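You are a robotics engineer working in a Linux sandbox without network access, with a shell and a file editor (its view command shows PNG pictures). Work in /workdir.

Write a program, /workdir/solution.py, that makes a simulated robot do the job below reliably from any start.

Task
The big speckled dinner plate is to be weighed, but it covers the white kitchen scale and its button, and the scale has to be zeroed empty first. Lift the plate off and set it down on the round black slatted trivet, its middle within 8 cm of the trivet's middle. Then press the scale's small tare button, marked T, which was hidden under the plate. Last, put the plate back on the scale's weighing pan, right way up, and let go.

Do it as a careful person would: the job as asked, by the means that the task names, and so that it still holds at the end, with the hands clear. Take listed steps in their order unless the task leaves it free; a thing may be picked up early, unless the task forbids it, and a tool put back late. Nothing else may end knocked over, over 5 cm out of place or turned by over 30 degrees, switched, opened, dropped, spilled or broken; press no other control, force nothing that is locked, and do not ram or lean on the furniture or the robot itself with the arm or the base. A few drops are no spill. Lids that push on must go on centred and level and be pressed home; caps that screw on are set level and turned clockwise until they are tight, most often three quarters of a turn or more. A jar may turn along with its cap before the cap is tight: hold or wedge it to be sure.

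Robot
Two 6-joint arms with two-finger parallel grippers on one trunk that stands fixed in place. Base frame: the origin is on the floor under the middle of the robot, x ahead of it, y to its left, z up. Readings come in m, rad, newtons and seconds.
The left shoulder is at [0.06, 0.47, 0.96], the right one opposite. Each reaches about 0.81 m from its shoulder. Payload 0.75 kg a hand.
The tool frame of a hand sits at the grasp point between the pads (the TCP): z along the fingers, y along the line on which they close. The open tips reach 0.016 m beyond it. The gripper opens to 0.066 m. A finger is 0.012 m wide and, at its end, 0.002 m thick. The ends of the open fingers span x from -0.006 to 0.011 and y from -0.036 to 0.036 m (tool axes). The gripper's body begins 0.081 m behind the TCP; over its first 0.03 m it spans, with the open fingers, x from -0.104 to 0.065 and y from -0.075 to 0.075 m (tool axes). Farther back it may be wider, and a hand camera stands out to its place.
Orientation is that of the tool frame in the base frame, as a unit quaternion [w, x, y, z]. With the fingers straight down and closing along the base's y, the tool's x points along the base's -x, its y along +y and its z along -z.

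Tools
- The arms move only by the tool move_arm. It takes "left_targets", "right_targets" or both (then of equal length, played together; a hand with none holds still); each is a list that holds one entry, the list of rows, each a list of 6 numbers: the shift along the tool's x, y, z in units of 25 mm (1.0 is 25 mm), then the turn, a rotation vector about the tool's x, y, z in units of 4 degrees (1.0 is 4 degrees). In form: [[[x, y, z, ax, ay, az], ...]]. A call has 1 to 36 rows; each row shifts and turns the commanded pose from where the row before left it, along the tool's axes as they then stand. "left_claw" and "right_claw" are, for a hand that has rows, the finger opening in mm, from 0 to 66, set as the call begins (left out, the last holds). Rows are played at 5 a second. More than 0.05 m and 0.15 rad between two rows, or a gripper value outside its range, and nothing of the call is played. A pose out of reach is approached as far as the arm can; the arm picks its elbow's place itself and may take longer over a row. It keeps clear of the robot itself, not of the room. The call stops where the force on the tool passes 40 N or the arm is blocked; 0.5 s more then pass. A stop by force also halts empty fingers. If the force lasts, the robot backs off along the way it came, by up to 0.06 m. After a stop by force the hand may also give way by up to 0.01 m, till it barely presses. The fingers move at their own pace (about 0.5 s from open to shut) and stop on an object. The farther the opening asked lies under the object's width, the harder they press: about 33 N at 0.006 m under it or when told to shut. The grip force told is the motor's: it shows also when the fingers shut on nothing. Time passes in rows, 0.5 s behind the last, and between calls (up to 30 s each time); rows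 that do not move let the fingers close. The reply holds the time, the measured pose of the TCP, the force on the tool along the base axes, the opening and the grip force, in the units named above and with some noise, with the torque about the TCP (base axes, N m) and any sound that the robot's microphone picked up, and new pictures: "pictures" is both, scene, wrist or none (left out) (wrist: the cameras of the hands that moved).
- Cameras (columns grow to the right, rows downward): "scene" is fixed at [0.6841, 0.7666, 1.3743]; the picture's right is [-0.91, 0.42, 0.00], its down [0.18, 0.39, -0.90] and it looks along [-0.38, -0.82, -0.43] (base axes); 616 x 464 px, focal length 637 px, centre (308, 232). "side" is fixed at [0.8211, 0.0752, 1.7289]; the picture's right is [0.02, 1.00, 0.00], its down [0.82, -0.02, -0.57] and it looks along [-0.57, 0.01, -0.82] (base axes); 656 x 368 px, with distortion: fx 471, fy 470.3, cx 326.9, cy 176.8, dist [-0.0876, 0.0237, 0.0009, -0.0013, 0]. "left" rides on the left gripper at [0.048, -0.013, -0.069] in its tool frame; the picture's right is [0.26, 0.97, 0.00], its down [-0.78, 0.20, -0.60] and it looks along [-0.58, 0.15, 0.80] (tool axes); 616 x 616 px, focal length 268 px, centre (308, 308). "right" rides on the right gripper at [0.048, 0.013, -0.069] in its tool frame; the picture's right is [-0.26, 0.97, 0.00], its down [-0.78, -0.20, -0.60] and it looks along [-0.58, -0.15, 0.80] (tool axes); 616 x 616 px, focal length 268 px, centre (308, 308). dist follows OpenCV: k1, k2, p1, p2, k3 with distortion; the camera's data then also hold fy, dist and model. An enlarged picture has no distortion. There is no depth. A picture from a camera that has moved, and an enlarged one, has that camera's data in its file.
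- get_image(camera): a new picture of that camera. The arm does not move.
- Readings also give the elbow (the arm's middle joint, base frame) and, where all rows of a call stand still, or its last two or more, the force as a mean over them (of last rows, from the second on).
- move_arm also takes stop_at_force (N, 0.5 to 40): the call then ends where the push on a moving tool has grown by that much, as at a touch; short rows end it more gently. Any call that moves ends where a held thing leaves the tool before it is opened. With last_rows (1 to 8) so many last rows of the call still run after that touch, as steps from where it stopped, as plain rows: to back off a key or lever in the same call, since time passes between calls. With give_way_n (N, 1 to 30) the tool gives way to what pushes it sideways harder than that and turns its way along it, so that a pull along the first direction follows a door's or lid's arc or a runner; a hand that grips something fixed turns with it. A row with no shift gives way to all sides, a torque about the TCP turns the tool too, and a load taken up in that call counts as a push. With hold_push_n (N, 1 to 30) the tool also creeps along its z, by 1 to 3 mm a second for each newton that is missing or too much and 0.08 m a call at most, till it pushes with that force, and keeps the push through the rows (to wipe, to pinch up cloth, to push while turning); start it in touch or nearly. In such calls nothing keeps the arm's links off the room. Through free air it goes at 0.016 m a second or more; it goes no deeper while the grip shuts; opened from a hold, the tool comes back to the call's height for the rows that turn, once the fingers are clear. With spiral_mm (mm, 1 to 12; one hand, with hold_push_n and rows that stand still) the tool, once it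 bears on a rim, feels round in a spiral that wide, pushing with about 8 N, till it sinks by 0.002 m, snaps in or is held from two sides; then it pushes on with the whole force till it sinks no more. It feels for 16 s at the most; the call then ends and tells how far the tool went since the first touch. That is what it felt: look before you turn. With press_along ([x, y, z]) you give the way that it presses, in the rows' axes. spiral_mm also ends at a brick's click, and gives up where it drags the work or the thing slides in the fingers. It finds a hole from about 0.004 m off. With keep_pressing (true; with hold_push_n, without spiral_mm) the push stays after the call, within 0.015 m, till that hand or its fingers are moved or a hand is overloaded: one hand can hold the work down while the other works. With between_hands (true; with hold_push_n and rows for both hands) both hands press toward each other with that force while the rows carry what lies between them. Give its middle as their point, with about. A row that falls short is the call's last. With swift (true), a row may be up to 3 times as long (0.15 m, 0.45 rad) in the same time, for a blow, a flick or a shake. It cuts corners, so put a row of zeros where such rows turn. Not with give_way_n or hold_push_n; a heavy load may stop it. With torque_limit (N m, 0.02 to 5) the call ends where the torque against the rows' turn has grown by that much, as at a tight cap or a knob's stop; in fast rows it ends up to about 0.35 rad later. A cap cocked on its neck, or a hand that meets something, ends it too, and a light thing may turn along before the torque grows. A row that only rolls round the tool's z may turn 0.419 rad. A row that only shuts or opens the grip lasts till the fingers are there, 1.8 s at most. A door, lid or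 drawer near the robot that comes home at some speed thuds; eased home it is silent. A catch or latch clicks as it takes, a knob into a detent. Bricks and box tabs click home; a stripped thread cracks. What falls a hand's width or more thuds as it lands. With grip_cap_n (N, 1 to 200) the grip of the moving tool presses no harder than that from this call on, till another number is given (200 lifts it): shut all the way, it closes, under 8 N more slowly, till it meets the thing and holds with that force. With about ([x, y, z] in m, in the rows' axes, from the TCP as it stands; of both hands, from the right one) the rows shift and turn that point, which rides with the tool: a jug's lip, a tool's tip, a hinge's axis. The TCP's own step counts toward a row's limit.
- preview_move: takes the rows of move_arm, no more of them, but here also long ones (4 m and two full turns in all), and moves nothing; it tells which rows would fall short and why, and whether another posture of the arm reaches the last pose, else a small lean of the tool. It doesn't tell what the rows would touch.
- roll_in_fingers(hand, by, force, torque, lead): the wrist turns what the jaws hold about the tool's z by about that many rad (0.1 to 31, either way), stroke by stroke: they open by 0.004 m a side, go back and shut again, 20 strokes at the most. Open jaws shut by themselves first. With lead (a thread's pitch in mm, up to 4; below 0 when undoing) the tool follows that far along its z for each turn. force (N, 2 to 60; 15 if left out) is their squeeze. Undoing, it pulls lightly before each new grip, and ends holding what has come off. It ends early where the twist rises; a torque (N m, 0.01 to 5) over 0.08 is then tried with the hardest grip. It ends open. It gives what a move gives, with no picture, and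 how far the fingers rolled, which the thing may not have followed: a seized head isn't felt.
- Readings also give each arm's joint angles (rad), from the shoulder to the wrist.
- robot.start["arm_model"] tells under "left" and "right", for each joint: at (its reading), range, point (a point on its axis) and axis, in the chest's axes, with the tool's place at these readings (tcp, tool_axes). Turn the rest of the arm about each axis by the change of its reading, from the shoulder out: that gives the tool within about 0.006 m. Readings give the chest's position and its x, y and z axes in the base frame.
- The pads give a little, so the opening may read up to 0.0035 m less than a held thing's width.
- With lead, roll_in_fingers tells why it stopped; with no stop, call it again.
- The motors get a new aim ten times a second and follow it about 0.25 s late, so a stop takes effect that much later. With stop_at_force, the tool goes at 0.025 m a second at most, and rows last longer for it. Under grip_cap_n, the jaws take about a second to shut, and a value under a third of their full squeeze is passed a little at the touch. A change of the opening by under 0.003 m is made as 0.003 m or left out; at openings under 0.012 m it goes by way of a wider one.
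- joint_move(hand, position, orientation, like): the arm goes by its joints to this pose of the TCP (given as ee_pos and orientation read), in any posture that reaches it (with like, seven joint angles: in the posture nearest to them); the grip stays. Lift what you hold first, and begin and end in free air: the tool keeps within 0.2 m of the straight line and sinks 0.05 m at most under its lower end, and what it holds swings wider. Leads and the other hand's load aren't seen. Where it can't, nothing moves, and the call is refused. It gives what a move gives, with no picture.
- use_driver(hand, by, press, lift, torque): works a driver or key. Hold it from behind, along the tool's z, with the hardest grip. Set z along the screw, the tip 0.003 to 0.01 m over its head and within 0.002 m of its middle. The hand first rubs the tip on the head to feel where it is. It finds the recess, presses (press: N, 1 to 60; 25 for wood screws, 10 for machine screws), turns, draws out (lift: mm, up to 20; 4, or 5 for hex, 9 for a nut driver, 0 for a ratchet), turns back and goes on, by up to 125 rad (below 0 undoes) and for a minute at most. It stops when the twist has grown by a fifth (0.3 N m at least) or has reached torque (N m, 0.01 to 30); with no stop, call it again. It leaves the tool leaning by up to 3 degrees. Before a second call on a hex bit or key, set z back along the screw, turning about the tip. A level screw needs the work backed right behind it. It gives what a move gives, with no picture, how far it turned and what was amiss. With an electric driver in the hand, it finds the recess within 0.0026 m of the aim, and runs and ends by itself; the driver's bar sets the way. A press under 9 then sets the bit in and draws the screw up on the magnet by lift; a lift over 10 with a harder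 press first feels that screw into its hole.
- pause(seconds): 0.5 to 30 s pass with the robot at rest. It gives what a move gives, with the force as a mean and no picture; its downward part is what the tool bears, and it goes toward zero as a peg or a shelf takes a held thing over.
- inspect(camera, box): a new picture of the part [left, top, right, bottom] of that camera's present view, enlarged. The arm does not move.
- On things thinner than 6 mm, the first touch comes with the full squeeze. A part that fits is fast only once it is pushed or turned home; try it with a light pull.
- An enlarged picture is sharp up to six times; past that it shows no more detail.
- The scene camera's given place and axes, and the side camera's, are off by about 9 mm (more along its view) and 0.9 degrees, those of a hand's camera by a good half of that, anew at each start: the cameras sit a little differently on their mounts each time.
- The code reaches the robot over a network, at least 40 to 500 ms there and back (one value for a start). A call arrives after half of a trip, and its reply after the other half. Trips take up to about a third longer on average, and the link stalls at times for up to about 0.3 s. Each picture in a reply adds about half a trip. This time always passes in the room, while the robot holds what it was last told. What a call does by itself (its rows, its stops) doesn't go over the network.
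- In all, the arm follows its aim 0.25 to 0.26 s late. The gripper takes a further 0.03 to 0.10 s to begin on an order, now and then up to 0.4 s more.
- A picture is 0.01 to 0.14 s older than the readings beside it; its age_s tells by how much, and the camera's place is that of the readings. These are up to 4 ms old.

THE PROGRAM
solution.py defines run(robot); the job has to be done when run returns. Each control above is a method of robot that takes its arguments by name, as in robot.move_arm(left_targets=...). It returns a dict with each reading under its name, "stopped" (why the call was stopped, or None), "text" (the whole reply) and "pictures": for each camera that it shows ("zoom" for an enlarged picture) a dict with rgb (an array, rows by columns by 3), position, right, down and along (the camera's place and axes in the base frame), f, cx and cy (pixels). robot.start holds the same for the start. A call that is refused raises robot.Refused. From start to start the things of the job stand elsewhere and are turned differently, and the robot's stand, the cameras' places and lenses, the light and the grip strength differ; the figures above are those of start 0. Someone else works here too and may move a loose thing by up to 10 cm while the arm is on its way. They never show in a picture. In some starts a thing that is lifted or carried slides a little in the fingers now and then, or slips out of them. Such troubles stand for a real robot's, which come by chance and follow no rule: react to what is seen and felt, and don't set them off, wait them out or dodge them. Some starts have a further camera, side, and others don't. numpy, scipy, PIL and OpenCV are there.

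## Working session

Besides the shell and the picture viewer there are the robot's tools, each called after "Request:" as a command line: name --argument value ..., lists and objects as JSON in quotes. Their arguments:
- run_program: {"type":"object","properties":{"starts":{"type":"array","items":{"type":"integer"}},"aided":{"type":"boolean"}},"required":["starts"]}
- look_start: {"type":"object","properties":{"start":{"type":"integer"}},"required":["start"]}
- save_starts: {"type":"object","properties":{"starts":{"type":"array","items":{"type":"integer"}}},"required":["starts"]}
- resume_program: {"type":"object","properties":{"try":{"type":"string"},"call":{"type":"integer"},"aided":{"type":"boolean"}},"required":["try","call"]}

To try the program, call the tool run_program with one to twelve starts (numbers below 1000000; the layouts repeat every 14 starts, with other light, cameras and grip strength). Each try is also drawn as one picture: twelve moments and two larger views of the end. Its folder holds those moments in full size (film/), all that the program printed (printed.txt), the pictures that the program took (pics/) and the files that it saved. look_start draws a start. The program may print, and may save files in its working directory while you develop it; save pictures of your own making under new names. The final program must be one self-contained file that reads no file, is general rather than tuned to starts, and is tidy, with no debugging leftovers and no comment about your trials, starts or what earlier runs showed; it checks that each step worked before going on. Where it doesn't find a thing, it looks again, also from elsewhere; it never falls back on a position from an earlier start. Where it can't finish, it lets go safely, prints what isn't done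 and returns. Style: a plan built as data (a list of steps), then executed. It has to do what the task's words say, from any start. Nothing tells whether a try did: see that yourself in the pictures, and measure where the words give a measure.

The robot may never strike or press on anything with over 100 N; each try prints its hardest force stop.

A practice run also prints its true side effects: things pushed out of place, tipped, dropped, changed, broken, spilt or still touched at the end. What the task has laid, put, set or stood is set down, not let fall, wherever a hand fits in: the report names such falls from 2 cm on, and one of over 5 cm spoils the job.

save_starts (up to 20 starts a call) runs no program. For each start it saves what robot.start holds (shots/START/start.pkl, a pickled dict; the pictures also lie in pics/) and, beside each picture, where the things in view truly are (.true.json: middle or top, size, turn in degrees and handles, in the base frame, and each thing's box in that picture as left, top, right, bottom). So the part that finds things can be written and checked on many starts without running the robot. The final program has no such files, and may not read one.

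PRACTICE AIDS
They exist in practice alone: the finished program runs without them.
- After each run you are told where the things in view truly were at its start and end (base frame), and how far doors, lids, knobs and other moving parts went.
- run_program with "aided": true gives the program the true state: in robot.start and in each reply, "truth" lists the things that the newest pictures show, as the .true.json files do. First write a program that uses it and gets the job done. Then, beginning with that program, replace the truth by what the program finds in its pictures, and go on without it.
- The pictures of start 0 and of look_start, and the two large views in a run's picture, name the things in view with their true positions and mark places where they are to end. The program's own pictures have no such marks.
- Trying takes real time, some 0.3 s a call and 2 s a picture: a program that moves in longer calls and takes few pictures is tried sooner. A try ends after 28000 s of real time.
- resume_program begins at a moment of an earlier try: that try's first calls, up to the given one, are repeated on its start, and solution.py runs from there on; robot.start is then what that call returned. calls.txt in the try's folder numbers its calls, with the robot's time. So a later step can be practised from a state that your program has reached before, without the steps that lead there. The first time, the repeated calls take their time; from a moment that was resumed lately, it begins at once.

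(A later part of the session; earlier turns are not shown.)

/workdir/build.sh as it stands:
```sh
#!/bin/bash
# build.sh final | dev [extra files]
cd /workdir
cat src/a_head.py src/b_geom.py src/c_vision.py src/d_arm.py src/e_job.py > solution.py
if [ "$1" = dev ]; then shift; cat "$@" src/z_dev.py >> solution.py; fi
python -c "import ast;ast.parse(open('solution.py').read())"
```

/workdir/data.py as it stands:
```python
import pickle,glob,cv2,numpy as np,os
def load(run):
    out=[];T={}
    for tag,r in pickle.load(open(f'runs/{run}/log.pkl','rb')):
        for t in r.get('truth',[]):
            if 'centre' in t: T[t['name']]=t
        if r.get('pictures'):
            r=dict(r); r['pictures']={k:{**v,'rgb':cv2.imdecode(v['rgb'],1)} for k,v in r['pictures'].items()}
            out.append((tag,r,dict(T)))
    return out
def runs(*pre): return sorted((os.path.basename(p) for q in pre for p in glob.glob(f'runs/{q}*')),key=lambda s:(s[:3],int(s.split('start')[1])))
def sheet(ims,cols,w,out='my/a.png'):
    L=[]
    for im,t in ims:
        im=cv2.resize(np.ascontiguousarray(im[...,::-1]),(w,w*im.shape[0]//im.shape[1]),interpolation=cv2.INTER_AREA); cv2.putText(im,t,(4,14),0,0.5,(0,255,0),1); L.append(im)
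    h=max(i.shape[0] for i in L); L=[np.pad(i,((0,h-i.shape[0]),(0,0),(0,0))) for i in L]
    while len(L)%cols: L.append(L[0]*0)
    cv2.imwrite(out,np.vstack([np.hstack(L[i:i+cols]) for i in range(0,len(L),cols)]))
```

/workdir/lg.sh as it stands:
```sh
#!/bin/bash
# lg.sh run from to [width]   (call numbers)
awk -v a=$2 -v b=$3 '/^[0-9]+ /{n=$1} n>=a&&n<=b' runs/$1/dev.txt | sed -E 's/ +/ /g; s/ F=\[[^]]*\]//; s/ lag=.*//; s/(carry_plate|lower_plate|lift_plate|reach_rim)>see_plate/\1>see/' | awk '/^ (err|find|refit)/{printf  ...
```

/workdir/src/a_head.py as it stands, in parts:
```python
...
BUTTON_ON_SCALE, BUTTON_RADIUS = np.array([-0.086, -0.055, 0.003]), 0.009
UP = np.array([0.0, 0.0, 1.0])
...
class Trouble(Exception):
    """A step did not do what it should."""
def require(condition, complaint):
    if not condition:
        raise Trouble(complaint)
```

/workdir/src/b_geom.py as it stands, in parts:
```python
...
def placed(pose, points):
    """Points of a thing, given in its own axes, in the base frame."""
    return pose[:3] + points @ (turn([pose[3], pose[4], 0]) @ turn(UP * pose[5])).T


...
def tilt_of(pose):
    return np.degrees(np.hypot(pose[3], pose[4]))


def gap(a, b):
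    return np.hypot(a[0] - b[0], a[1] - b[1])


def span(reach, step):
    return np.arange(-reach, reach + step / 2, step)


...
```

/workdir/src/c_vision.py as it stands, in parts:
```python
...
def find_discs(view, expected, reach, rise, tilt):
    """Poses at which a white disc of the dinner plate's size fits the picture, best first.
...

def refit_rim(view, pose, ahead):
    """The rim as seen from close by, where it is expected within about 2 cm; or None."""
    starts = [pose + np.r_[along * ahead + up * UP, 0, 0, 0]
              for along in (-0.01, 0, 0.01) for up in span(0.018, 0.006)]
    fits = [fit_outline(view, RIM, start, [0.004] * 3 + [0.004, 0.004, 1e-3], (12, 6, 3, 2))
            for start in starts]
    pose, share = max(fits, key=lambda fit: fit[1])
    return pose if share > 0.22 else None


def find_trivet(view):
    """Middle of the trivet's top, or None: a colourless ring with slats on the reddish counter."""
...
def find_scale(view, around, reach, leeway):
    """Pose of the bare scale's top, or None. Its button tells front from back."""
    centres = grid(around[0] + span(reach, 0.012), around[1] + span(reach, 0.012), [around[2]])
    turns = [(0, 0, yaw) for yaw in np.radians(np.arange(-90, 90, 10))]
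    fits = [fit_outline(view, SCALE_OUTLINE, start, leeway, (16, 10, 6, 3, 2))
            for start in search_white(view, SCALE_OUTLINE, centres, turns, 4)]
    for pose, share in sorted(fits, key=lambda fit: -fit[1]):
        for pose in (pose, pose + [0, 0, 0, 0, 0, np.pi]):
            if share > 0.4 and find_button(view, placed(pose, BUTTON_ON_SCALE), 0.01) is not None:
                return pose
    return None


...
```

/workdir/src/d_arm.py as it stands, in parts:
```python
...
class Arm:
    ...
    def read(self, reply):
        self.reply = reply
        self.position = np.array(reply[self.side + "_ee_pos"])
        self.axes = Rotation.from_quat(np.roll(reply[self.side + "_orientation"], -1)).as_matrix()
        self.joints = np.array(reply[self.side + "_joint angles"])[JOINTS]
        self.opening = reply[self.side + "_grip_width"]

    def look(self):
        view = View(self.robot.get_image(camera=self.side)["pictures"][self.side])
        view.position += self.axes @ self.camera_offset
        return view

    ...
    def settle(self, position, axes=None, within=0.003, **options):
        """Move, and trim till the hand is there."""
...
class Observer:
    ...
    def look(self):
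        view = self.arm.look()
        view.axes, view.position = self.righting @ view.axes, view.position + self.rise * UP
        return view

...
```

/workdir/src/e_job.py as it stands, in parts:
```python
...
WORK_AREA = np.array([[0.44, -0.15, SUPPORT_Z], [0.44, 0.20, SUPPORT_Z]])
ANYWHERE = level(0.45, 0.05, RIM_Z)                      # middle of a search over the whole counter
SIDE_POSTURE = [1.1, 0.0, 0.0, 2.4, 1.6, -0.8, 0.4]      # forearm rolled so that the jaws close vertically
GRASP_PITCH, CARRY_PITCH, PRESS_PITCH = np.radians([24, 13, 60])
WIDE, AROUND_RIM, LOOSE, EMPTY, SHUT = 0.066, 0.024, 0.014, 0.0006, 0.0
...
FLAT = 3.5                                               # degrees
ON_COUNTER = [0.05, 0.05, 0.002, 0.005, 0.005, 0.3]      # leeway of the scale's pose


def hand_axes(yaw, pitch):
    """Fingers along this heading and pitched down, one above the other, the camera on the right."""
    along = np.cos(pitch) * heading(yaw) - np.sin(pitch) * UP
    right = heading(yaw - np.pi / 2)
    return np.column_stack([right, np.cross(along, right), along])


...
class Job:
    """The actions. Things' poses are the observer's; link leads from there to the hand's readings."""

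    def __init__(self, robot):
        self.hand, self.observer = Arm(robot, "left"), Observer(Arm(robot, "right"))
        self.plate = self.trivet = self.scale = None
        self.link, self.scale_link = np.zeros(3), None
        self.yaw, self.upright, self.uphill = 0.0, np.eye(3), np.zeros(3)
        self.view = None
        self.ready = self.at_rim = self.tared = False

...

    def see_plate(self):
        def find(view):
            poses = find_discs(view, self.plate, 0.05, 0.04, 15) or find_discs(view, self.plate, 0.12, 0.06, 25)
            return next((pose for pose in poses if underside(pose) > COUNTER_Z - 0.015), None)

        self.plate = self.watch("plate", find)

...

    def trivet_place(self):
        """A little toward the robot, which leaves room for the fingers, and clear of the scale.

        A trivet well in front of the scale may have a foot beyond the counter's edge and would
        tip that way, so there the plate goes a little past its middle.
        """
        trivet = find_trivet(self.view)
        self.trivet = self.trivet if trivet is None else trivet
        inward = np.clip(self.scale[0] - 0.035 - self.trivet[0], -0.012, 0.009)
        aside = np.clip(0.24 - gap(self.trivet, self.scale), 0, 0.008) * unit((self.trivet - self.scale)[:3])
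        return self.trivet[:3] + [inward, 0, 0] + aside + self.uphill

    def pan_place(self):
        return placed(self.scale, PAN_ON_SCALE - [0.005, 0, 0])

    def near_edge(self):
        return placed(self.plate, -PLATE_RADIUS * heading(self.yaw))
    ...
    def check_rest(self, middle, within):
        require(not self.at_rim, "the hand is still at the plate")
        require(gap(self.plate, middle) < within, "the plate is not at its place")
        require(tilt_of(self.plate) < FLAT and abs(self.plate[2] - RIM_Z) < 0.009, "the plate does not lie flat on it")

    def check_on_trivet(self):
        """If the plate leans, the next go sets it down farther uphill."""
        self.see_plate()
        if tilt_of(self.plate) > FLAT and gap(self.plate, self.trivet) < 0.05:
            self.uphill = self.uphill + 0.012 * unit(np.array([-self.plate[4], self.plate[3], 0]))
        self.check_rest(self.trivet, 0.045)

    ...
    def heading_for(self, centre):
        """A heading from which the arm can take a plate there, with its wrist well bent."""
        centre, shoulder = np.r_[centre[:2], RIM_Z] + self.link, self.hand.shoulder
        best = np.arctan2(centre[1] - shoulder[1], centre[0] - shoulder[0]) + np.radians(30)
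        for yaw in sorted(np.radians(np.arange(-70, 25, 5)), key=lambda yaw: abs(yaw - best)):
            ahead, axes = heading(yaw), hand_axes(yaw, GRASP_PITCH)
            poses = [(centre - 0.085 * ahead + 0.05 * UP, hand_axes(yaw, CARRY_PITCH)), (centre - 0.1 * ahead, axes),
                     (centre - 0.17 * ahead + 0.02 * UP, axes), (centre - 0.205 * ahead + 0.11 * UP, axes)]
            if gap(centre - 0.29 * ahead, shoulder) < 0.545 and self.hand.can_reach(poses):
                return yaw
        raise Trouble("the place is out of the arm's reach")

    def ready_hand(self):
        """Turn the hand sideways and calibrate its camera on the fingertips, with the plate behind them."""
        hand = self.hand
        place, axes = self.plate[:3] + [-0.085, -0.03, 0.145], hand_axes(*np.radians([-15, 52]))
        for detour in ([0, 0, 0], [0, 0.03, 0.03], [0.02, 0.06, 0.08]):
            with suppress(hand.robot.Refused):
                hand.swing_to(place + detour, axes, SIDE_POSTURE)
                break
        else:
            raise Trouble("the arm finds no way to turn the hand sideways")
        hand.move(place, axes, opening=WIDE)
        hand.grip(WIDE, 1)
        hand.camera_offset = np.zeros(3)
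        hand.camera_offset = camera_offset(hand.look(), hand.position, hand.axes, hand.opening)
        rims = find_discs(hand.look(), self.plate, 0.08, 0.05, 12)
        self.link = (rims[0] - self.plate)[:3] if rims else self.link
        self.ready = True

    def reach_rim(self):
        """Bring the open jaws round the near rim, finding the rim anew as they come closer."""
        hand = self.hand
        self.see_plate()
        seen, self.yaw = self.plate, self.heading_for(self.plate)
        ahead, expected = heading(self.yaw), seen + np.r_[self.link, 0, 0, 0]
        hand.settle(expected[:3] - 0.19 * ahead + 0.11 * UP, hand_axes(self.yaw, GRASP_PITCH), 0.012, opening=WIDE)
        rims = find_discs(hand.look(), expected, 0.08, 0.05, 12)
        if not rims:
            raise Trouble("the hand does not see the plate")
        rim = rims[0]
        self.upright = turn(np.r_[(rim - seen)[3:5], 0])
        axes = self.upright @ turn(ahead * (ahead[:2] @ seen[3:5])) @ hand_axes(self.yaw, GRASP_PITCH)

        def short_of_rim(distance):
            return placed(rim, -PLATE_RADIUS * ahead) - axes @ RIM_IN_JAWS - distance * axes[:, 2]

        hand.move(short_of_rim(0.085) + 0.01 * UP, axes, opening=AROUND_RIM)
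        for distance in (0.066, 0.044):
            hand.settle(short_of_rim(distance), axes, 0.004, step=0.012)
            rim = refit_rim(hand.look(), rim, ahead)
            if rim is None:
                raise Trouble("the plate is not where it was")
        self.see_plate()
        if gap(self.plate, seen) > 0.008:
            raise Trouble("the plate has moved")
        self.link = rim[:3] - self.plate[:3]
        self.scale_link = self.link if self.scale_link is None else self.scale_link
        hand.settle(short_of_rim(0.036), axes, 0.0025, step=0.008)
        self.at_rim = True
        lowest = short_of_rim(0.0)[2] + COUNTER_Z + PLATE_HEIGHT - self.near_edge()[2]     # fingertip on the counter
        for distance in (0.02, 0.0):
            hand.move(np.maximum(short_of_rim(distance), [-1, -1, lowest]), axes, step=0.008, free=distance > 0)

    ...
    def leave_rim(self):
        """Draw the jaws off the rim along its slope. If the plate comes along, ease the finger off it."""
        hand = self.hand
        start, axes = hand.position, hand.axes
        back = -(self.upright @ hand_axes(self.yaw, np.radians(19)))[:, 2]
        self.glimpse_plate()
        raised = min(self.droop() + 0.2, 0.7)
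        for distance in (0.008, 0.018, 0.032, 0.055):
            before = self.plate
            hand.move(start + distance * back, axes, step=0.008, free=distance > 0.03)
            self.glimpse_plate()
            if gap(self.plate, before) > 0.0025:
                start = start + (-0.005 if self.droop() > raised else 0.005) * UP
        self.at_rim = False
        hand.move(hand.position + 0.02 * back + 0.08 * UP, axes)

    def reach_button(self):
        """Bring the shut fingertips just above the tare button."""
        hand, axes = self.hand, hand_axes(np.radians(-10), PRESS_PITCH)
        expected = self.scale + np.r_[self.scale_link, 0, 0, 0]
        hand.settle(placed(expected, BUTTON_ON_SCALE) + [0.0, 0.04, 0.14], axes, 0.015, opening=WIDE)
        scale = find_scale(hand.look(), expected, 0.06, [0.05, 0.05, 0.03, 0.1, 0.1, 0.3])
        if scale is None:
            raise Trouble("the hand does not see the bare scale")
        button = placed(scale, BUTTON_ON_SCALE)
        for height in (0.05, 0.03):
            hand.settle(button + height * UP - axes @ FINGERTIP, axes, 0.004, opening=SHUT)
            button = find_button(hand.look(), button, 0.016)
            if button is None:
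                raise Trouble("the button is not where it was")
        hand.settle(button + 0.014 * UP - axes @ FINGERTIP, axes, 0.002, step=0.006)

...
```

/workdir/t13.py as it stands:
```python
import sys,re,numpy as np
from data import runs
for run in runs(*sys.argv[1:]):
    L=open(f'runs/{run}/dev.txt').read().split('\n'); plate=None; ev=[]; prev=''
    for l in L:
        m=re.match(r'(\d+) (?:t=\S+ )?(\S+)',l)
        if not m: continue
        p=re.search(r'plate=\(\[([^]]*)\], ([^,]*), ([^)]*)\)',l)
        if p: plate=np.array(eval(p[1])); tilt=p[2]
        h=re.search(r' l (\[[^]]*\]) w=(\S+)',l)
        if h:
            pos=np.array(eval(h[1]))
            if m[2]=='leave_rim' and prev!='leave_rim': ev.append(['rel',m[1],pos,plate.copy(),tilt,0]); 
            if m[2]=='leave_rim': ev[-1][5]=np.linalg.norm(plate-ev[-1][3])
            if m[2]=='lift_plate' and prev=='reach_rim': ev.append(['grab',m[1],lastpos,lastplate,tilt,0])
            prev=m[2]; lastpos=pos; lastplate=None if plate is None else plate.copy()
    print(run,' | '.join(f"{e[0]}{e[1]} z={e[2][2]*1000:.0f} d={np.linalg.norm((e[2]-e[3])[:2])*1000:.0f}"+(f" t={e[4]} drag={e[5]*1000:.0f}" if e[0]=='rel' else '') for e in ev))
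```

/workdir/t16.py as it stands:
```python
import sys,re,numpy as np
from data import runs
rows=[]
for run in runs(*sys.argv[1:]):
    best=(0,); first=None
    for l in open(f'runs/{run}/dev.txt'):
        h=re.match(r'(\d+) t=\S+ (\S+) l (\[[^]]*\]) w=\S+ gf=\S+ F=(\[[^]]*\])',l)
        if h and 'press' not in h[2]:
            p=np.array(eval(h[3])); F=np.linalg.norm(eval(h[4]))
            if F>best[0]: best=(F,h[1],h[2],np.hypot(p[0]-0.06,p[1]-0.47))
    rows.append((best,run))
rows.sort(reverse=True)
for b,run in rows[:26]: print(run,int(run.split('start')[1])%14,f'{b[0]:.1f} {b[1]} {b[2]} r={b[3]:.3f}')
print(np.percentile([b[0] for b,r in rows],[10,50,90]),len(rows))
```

```bash
cd /workdir && python - <<'EOF'
p='src/e_job.py'; s=open(p).read()
def rep(a,b):
    global s
    assert s.count(a)==1,(s.count(a),a)
    s=s.replace(a,b)
def between(a,b,new):
    global s
    i=s.index(a); j=s.index(b,i) if b else len(s)
    s=s[:i]+new+s[j:]
rep("self.link, self.scale_link = np.zeros(3), None","self.link, self.steep_link = np.zeros(3), np.zeros(6)")
rep('''    """The actions. Things' poses are the observer's; link leads from there to the hand's readings."""
''','''    """The actions. Things' poses are the observer's, and a link leads from there to the hand's readings.

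    The link depends on the arm's posture; steep_link holds with the fingers pointing steeply down.
    """
''')
rep('''ANYWHERE =''','''SECOND_LOOKS = np.array([[0, 0, 0], [0, -0.03, 0.03], [0, 0.03, 0.03], [-0.03, 0, 0.05]])
ANYWHERE =''')
rep('''        rims = find_discs(hand.look(), self.plate, 0.08, 0.05, 12)
        self.link = (rims[0] - self.plate)[:3] if rims else self.link
        self.ready = True
''','''        self.steep_link = self.spot("plate", place, axes, partial(find_plate, expected=self.plate)) - self.plate
        self.link, self.ready = self.steep_link[:3], True
''')
rep('''        hand.settle(expected[:3] - 0.19 * ahead + 0.11 * UP, hand_axes(self.yaw, GRASP_PITCH), 0.012, opening=WIDE)
        rims = find_discs(hand.look(), expected, 0.08, 0.05, 12)
        if not rims:
            raise Trouble("the hand does not see the plate")
        rim = rims[0]
''','''        rim = self.spot("plate", expected[:3] - 0.19 * ahead + 0.11 * UP, hand_axes(self.yaw, GRASP_PITCH),
                        partial(find_plate, expected=expected))
''')
rep('''        self.scale_link = self.link if self.scale_link is None else self.scale_link
''','')
rep('''        expected = self.scale + np.r_[self.scale_link, 0, 0, 0]
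        hand.settle(placed(expected, BUTTON_ON_SCALE) + [0.0, 0.04, 0.14], axes, 0.015, opening=WIDE)
        scale = find_scale(hand.look(), expected, 0.06, [0.05, 0.05, 0.03, 0.1, 0.1, 0.3])
        if scale is None:
            raise Trouble("the hand does not see the bare scale")
''','''        expected = self.scale + self.steep_link
        scale = self.spot("bare scale", placed(expected, BUTTON_ON_SCALE) + [0.0, 0.02, 0.15], axes,
                          partial(find_scale, around=expected, reach=0.06, leeway=FROM_HAND))
''')
rep('''ON_COUNTER = [0.05, 0.05, 0.002, 0.005, 0.005, 0.3]      # leeway of the scale's pose
''','''ON_COUNTER = [0.05, 0.05, 0.002, 0.005, 0.005, 0.3]      # leeway of the scale's pose for the observer
FROM_HAND = [0.05, 0.05, 0.015, 0.05, 0.05, 0.3]         # and for the hand's camera
''')
rep('''    def see_plate(self):''','''    def spot(self, what, place, axes, find):
        """Find something with the hand's camera from this place, if need be from others near it."""
        for shift in SECOND_LOOKS:
            self.hand.settle(place + shift, axes, 0.012, opening=WIDE)
            found = find(self.hand.look())
            if found is not None:
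                return found
        raise Trouble(f"the hand does not see the {what}")

    def see_plate(self):''')
between('    def trivet_place','    def pan_place','''    def trivet_place(self):
        """A little toward the robot, which leaves room for the fingers, and clear of the scale.

        A trivet well in front of the scale may have a foot beyond the counter's edge and would
        tip that way, so there the plate goes a little past its middle. On a far trivet it goes
        toward the shoulder, as a stretched arm's friction reads as an overload.
        """
        trivet = find_trivet(self.view)
        self.trivet = self.trivet if trivet is None else trivet
        inward = np.clip(self.scale[0] - 0.035 - self.trivet[0], -0.012, 0.009)
        aside = np.clip(0.24 - gap(self.trivet, self.scale), 0, 0.008) * direction(self.scale, self.trivet)
        shoulder = self.hand.shoulder
        nearer = np.interp(gap(self.trivet, shoulder), [0.72, 0.79], [0, 0.025]) * direction(self.trivet, shoulder)
        return self.trivet[:3] + [inward, 0, 0] + aside + nearer + self.uphill

''')
rep('''        """A heading from which the arm can take a plate there, with its wrist well bent."""''','''        """A heading from which the arm can take a plate there, with wrist and elbow well bent."""''')
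rep('''        best = np.arctan2(centre[1] - shoulder[1], centre[0] - shoulder[0]) + np.radians(30)
''','''        bend = np.radians(np.interp(gap(centre, shoulder), [0.66, 0.75], [30, 18]))
        best = np.arctan2(centre[1] - shoulder[1], centre[0] - shoulder[0]) + bend
''')
rep("self.check_rest(self.trivet, 0.045)","self.check_rest(self.trivet, 0.055)")
rep("tilt_of(self.plate) > FLAT and gap(self.plate, self.trivet) < 0.05","tilt_of(self.plate) > FLAT and gap(self.plate, self.trivet) < 0.055")
rep('''            if rim is None:
                raise Trouble("the plate is not where it was")
        self.see_plate()
        if gap(self.plate, seen) > 0.008:
            raise Trouble("the plate has moved")
''','''            require(rim is not None, "the plate is not where it was")
        self.see_plate()
        require(gap(self.plate, seen) < 0.008, "the plate has moved")
''')
rep('''            if button is None:
                raise Trouble("the button is not where it was")
''','''            require(button is not None, "the button is not where it was")
''')
open(p,'w').write(s)

p='src/b_geom.py'; s=open(p).read()
rep('''def span(''','''def direction(start, end):
    return np.r_[end[0] - start[0], end[1] - start[1], 0] / gap(start, end)


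def span(''')
open(p,'w').write(s)

p='src/c_vision.py'; s=open(p).read()
rep("turns = [(0, 0, yaw) for","turns = [(around[3], around[4], yaw) for")
rep('''def refit_rim(''','''def find_plate(view, expected):
    """Pose of the plate as the working hand's camera sees it, or None."""
    return next(iter(find_discs(view, expected, 0.08, 0.05, 12)), None)


def refit_rim(''')
open(p,'w').write(s)
EOF
./build.sh dev
```

```text
(no output)
```

Request:
run_program --starts '[2014,2018,20,34,26,1020]' --aided true

```text
start 2014: the program ran to its end; ended at 120 s after 120 calls; force stops 0; side effects: none; picture: runs/022_start2014/film.png
truly, at the start (base frame, m): dinner plate middle [0.499, 0.205, 0.939], turned -90.0 degrees; trivet top [0.48, -0.214, 0.928], turned -70.0 degrees; kitchen scale pan top [0.539, 0.205, 0.928], turned -90.0 degrees; kitchen scale middle [0.521, 0.205, 0.919], turned -90.0 degrees; trivet middle [0.48, -0.214, 0.919], turned -70.0 degrees
truly, at the end (base frame, m): dinner plate middle [0.532, 0.203, 0.939], turned -88.0 degrees; trivet top [0.48, -0.214, 0.928], turned -70.0 degrees; kitchen scale tare button middle [0.435, 0.15, 0.929], slid to -0.0 (shut 0.0, open 0.002); kitchen scale pan top [0.539, 0.205, 0.928], turned -90.0 degrees; kitchen scale middle [0.521, 0.205, 0.919], turned -90.0 degrees; trivet middle [0.48, -0.214, 0.919], turned -70.0 degrees; serving plate middle [0.73, 0.275, 0.92], turned -90.0 degrees; sauce bowl middle [0.715, 0.035, 0.944], turned -90.0 degrees
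truly, parts that move: kitchen scale tare button slides from 0 (shut) to 2 (open) mm: -0 at the start, -0 to 2 on the way, -0 at the end; right pan cupboard door turns from 0 (shut) to 108 (open) degrees: 0 at the start, 0 to 0 on the way, 0 at the end; top drawer unit drawer slides from 0 (shut) to 475 (open) mm: 0 at the start, 0 to 0 on the way, 0 at the end; second drawer unit drawer slides from 0 (shut) to 475 (open) mm: 0 at the start, 0 to 0 on the way, 0 at the end
Done: the plate is back on the zeroed scale.

start 2018: the program ran to its end; ended at 118 s after 114 calls; force stops 0; side effects: none; picture: runs/022_start2018/film.png
truly, at the start (base frame, m): dinner plate middle [0.449, 0.255, 0.939], turned -90.0 degrees; trivet top [0.409, -0.025, 0.928], turned -114.0 degrees; kitchen scale pan top [0.489, 0.255, 0.928], turned -90.0 degrees; kitchen scale middle [0.471, 0.255, 0.919], turned -90.0 degrees; igniter button middle [0.54, -0.657, 0.951], slid to -0.0 (shut 0.0, open 0.006); serving plate middle [0.68, 0.325, 0.92], turned -90.0 degrees; front left burner knob middle [0.522, -0.722, 0.954], turned to 0.0 degrees (shut 0.0, open 170.0); garlic bulb middle [0.65, 0.635, 0.947], turned -70.0 degrees; teaspoon middle [0.69, 0.495, 0.917], turned -10.0 degrees; chilli seed bowl middle [0.64, -0.45, 0.929], turned -90.0 degrees; steel skimmer middle [0.608, -0.765, 1.103], turned -142.0 degrees
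truly, at the end (base frame, m): dinner plate middle [0.485, 0.251, 0.939], turned -90.0 degrees; trivet top [0.409, -0.025, 0.928], turned -114.0 degrees; kitchen scale tare button middle [0.385, 0.2, 0.929], slid to -0.0 (shut 0.0, open 0.002); kitchen scale pan top [0.489, 0.255, 0.928], turned -90.0 degrees; kitchen scale middle [0.471, 0.255, 0.919], turned -90.0 degrees; trivet middle [0.409, -0.025, 0.919], turned -114.0 degrees; serving plate middle [0.68, 0.325, 0.92], turned -90.0 degrees; sauce bowl middle [0.665, 0.085, 0.944], turned -90.0 degrees; tablespoon middle [0.625, -0.285, 0.919], turned 82.0 degrees
truly, parts that move: igniter button slides from 0 (shut) to 6 (open) mm: -0 at the start, -0 to -0 on the way, -0 at the end; front left burner knob turns from 0 (shut) to 170 (open) degrees: 0 at the start, 0 to 0 on the way, 0 at the end; kitchen scale tare button slides from 0 (shut) to 2 (open) mm: -0 at the start, -0 to 2 on the way, -0 at the end; right pan cupboard door turns from 0 (shut) to 108 (open) degrees: 0 at the start, 0 to 0 on the way, 0 at the end; top drawer unit drawer slides from 0 (shut) to 475 (open) mm: 0 at the start, 0 to 0 on the way, 0 at the end
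Done: the plate is back on the zeroed scale.

start 20: the program ran to its end; ended at 116 s after 121 calls; force stops 0; side effects: none; picture: runs/022_start20/film.png
truly, at the start (base frame, m): dinner plate middle [0.399, 0.055, 0.939], turned -90.0 degrees; trivet top [0.395, -0.168, 0.928], turned 14.0 degrees; kitchen scale pan top [0.439, 0.055, 0.928], turned -90.0 degrees; trivet middle [0.395, -0.168, 0.919], turned 14.0 degrees; kitchen scale middle [0.421, 0.055, 0.919], turned -90.0 degrees; sauce bowl middle [0.615, -0.115, 0.944], turned -90.0 degrees; serving plate middle [0.63, 0.125, 0.92], turned -90.0 degrees
truly, at the end (base frame, m): dinner plate middle [0.434, 0.055, 0.939], turned -85.0 degrees; trivet top [0.395, -0.168, 0.928], turned 14.0 degrees; kitchen scale tare button middle [0.335, 0.0, 0.929], slid to -0.0 (shut 0.0, open 0.002); kitchen scale pan top [0.439, 0.055, 0.928], turned -90.0 degrees; kitchen scale middle [0.421, 0.055, 0.919], turned -90.0 degrees; trivet middle [0.395, -0.168, 0.919], turned 14.0 degrees; sauce bowl middle [0.615, -0.115, 0.944], turned -90.0 degrees; serving plate middle [0.63, 0.125, 0.92], turned -90.0 degrees
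truly, parts that move: right pan cupboard door turns from 0 (shut) to 108 (open) degrees: 0 at the start, 0 to 0 on the way, 0 at the end; kitchen scale tare button slides from 0 (shut) to 2 (open) mm: -0 at the start, -0 to 2 on the way, -0 at the end; top drawer unit drawer slides from 0 (shut) to 475 (open) mm: 0 at the start, 0 to 0 on the way, 0 at the end
Done: the plate is back on the zeroed scale.

start 34: the program ran to its end; ended at 151 s after 117 calls; force stops 0; side effects: none; picture: runs/022_start34/film.png
truly, at the start (base frame, m): dinner plate middle [0.399, 0.055, 0.939], turned -90.0 degrees; trivet top [0.395, -0.168, 0.928], turned 14.0 degrees; kitchen scale pan top [0.439, 0.055, 0.928], turned -90.0 degrees; trivet middle [0.395, -0.168, 0.919], turned 14.0 degrees; kitchen scale middle [0.421, 0.055, 0.919], turned -90.0 degrees; sauce bowl middle [0.615, -0.115, 0.944], turned -90.0 degrees; serving plate middle [0.63, 0.125, 0.92], turned -90.0 degrees
truly, at the end (base frame, m): dinner plate middle [0.435, 0.057, 0.939], turned -89.0 degrees; trivet top [0.395, -0.168, 0.928], turned 14.0 degrees; kitchen scale tare button middle [0.335, 0.0, 0.929], slid to -0.0 (shut 0.0, open 0.002); kitchen scale pan top [0.439, 0.055, 0.928], turned -90.0 degrees; kitchen scale middle [0.421, 0.055, 0.919], turned -90.0 degrees; trivet middle [0.395, -0.168, 0.919], turned 14.0 degrees; serving plate middle [0.63, 0.125, 0.92], turned -90.0 degrees; sauce bowl middle [0.615, -0.115, 0.944], turned -90.0 degrees; teaspoon middle [0.64, 0.295, 0.917], turned -10.0 degrees
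truly, parts that move: right pan cupboard door turns from 0 (shut) to 108 (open) degrees: 0 at the start, 0 to 0 on the way, 0 at the end; kitchen scale tare button slides from 0 (shut) to 2 (open) mm: -0 at the start, -0 to 2 on the way, -0 at the end; top drawer unit drawer slides from 0 (shut) to 475 (open) mm: 0 at the start, 0 to 0 on the way, 0 at the end
Done: the plate is back on the zeroed scale.

start 26: the program ran to its end; ended at 120 s after 120 calls; force stops 0; side effects: none; picture: runs/022_start26/film.png
truly, at the start (base frame, m): dinner plate middle [0.499, 0.205, 0.939], turned -90.0 degrees; trivet top [0.48, -0.214, 0.928], turned -70.0 degrees; kitchen scale pan top [0.539, 0.205, 0.928], turned -90.0 degrees; kitchen scale middle [0.521, 0.205, 0.919], turned -90.0 degrees; trivet middle [0.48, -0.214, 0.919], turned -70.0 degrees
truly, at the end (base frame, m): dinner plate middle [0.533, 0.198, 0.939], turned -88.0 degrees; trivet top [0.48, -0.214, 0.928], turned -70.0 degrees; kitchen scale tare button middle [0.435, 0.15, 0.929], slid to -0.0 (shut 0.0, open 0.002); kitchen scale pan top [0.539, 0.205, 0.928], turned -90.0 degrees; kitchen scale middle [0.521, 0.205, 0.919], turned -90.0 degrees; trivet middle [0.48, -0.214, 0.919], turned -70.0 degrees; serving plate middle [0.73, 0.275, 0.92], turned -90.0 degrees; sauce bowl middle [0.715, 0.035, 0.944], turned -90.0 degrees
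truly, parts that move: kitchen scale tare button slides from 0 (shut) to 2 (open) mm: -0 at the start, -0 to 2 on the way, -0 at the end; right pan cupboard door turns from 0 (shut) to 108 (open) degrees: 0 at the start, 0 to 0 on the way, 0 at the end; top drawer unit drawer slides from 0 (shut) to 475 (open) mm: 0 at the start, 0 to 0 on the way, 0 at the end; second drawer unit drawer slides from 0 (shut) to 475 (open) mm: 0 at the start, 0 to 0 on the way, 0 at the end
Done: the plate is back on the zeroed scale.

start 1020: the program ran to its end; ended at 154 s after 123 calls; force stops 0; side effects: none; picture: runs/022_start1020/film.png
truly, at the start (base frame, m): dinner plate middle [0.499, 0.205, 0.939], turned -90.0 degrees; trivet top [0.48, -0.214, 0.928], turned -70.0 degrees; kitchen scale pan top [0.539, 0.205, 0.928], turned -90.0 degrees; kitchen scale middle [0.521, 0.205, 0.919], turned -90.0 degrees; trivet middle [0.48, -0.214, 0.919], turned -70.0 degrees
truly, at the end (base frame, m): dinner plate middle [0.534, 0.201, 0.939], turned -89.0 degrees; trivet top [0.48, -0.214, 0.928], turned -70.0 degrees; kitchen scale tare button middle [0.435, 0.15, 0.929], slid to -0.0 (shut 0.0, open 0.002); kitchen scale pan top [0.539, 0.205, 0.928], turned -90.0 degrees; kitchen scale middle [0.521, 0.205, 0.919], turned -90.0 degrees; trivet middle [0.48, -0.214, 0.919], turned -70.0 degrees; serving plate middle [0.73, 0.275, 0.92], turned -90.0 degrees; sauce bowl middle [0.715, 0.035, 0.944], turned -90.0 degrees
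truly, parts that move: kitchen scale tare button slides from 0 (shut) to 2 (open) mm: -0 at the start, -0 to 2 on the way, -0 at the end; right pan cupboard door turns from 0 (shut) to 108 (open) degrees: 0 at the start, 0 to 0 on the way, 0 at the end; top drawer unit drawer slides from 0 (shut) to 475 (open) mm: 0 at the start, 0 to 0 on the way, 0 at the end; second drawer unit drawer slides from 0 (shut) to 475 (open) mm: 0 at the start, 0 to 0 on the way, 0 at the end
Done: the plate is back on the zeroed scale.
```

```bash
cd /workdir && python rep.py 022; python t16.py 022; python t13.py 022 021| cut -c1-150; grep -h -oE "trivet=\([^)]*\)" runs/022_start{2014,26,1020}/dev.txt | sort | uniq -c; ./lg.sh 022_start2014 39 56 200
```

```text
022_start20 n=121 gf=29 tilt=12 z=0.98 
022_start26 n=120 gf=26 tilt=14 z=0.972 
022_start34 n=117 gf=24 tilt=14 z=0.972 
022_start1020 n=123 gf=24 tilt=13 z=0.972 
022_start2014 n=120 gf=34 tilt=7 z=0.978 
022_start2018 n=114 gf=28 tilt=15 z=0.972 
022_start1020 12 26.9 88 lift_plate r=0.688
022_start2014 12 26.0 85 lift_plate r=0.687
022_start34 6 25.9 85 lift_plate r=0.628
022_start26 12 25.1 85 lift_plate r=0.688
022_start20 6 24.9 87 lift_plate r=0.626
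022_start2018 2 18.4 88 carry_plate>steer r=0.408
[21.66313996 25.47624068 26.45288976] 6
021_start2001 grab25 z=949 d=106 | rel47 z=956 d=111 t=0 drag=1 | grab83 z=945 d=106 | rel108 z=952 d=110 t=0 drag=0
021_start2010 grab25 z=937 d=99 | rel47 z=950 d=104 t=0 drag=0 | grab83 z=940 d=96 | rel105 z=941 d=99 t=0 drag=0
021_start2013 grab25 z=950 d=97 | rel44 z=957 d=104 t=0 drag=0 | grab80 z=951 d=98 | rel102 z=951 d=104 t=0 drag=0
021_start2014 grab25 z=953 d=98 | rel50 z=959 d=107 t=0 drag=0 | grab86 z=950 d=99 | grab125 z=950 d=98 | grab163 z=950 d=99 | grab202 z=949 d=100 | g
021_start2015 grab25 z=950 d=109 | rel47 z=956 d=109 t=0 drag=0 | grab83 z=944 d=106 | rel108 z=954 d=118 t=0 drag=0
021_start2016 grab26 z=945 d=96 | rel51 z=955 d=102 t=0 drag=0 | grab87 z=948 d=96 | rel112 z=949 d=112 t=0 drag=0
021_start2017 grab25 z=946 d=100 | rel44 z=952 d=108 t=0 drag=0 | grab80 z=945 d=100 | rel102 z=952 d=103 t=0 drag=0
021_start2018 grab25 z=936 d=102 | rel47 z=944 d=103 t=0 drag=0
021_start2019 grab25 z=959 d=101 | rel44 z=962 d=110 t=0 drag=0 | grab80 z=957 d=103 | rel102 z=960 d=114 t=0 drag=0
021_start2020 grab25 z=951 d=99 | rel44 z=958 d=104 t=0 drag=0 | grab80 z=951 d=100 | rel102 z=953 d=103 t=0 drag=0
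021_start2021 grab25 z=942 d=98 | rel44 z=947 d=99 t=0 drag=0 | grab80 z=942 d=102 | rel102 z=945 d=107 t=0 drag=0
021_start2022 grab25 z=953 d=102 | rel47 z=962 d=111 t=0 drag=0 | grab83 z=952 d=102 | rel105 z=957 d=107 t=0 drag=0
022_start20 grab26 z=953 d=103 | rel50 z=959 d=107 t=0 drag=0 | grab86 z=951 d=102 | rel110 z=952 d=106 t=0 drag=0
022_start26 grab26 z=953 d=98 | rel48 z=960 d=106 t=0 drag=1 | grab84 z=950 d=98 | rel109 z=951 d=103 t=0 drag=0
022_start34 grab26 z=952 d=103 | rel48 z=960 d=109 t=0 drag=0 | grab84 z=951 d=102 | rel106 z=952 d=106 t=0 drag=0
022_start1020 grab26 z=953 d=99 | rel51 z=960 d=104 t=0 drag=0 | grab87 z=950 d=100 | rel112 z=954 d=103 t=0 drag=0
022_start2014 grab26 z=953 d=98 | rel48 z=960 d=105 t=0 drag=0 | grab84 z=951 d=99 | rel109 z=955 d=103 t=0 drag=0
022_start2018 grab26 z=936 d=100 | rel45 z=945 d=110 t=0 drag=0 | grab81 z=940 d=100 | rel103 z=943 d=105 t=0 drag=0
      3 trivet=([0.48, -0.214, 0.919], 0, -70.0)

39 t=39.3 carry_plate>steer l [0.3753, -0.1392, 0.9766] w=0.0026 gf=33.9 plate=([0.456, -0.197, 0.96], 5, -130.0) err=[-1.6 -0.8 1.1] rot=[ 0.4 -0.2 -0.3]
40 carry_plate>see PIC right plate=([0.457, -0.197, 0.96], 5, -130.0) find_discs -> [ 0.4545 -0.2029 0.9726] [ 2.3 3.9 -0. ] find_trivet -> None
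41 t=42.1 lower_plate l [0.3767, -0.1377, 0.9544] w=0.0024 gf=32.7 plate=([0.459, -0.195, 0.942], 3, -130.0) err=[1.4 1.5 3.6] rot=[-0.1 -0.2 0.2]
42 lower_plate>glimpse_plate>see_plate PIC right find_discs -> [ 0.4565 -0.2006 0.9541] [ 0.5 2.2 -0. ]
43 t=43.6 lower_plate l [0.3766, -0.1377, 0.9538] w=0.0146 gf=1.0 plate=([0.458, -0.194, 0.939], 0, -130.0)
44 t=46.4 lower_plate l [0.3781, -0.1399, 0.956] w=0.0146 gf=0.8 plate=([0.458, -0.195, 0.94], 1, -129.0) err=[-0. -0.5 1.2] rot=[-0.1 0.1 -0.1]
45 t=47.6 lower_plate l [0.3784, -0.1401, 0.9598] w=0.0238 gf=1.0 plate=([0.458, -0.195, 0.939], 1, -129.0)
46 t=48.8 lower_plate l [0.3783, -0.1384, 0.9526] w=0.0236 gf=0.1 plate=([0.458, -0.195, 0.939], 0, -129.0) err=[0.2 1. 0.8] rot=[-0.2 0.1 0.1]
47 leave_rim>glimpse_plate>see_plate PIC right find_discs -> [ 0.4553 -0.2008 0.951 ] [-0.6 -0.4 -0. ]
48 t=50.1 leave_rim l [0.3715, -0.1361, 0.9602] w=0.0236 gf=0.4  err=[-0.9 -2.5 5.3] rot=[-0.4 -0. 0. ]
49 leave_rim>glimpse_plate>see_plate PIC right find_discs -> [ 0.4553 -0.2008 0.9511] [-0.6 -0.3 -0. ]
50 t=51.7 leave_rim l [0.3637, -0.1285, 0.9621] w=0.0236 gf=0.1  err=[-1.2 -1. 4.2] rot=[-0.3 0. 0. ]
51 leave_rim>glimpse_plate>see_plate PIC right find_discs -> [ 0.4549 -0.2005 0.9509] [-0.6 -0.3 -0. ]
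52 t=53.2 leave_rim l [0.3543, -0.1199, 0.9665] w=0.0236 gf=0.2 plate=([0.458, -0.195, 0.939], 0, -130.0) err=[-0.3 -0.8 4.5] rot=[-0.4 0.1 0.1]
53 leave_rim>glimpse_plate>see_plate PIC right find_discs -> [ 0.4549 -0.2005 0.9509] [-0.5 -0.4 -0. ]
54 t=54.9 leave_rim l [0.3377, -0.1052, 0.9699] w=0.0236 gf=0.1  err=[0.2 0. 1.2] rot=[-0.5 0. 0.1]
55 leave_rim>glimpse_plate>see_plate PIC right find_discs -> [ 0.4548 -0.2005 0.9509] [-0.6 -0.3 -0. ]
56 t=56.8 leave_rim l [0.3233, -0.0934, 1.0554] w=0.0236 gf=0.0  err=[ 0.4 -0.3 -0.4] rot=[0. 0. 0.]
```

```bash
cd /workdir && sed -i 's/axes, step=0.008, free=distance > 0.03)/axes, step=0.008)/' src/e_job.py && grep -n "start + distance" src/e_job.py && ./build.sh dev
```

```text
285:            hand.move(start + distance * back, axes, step=0.008)
```

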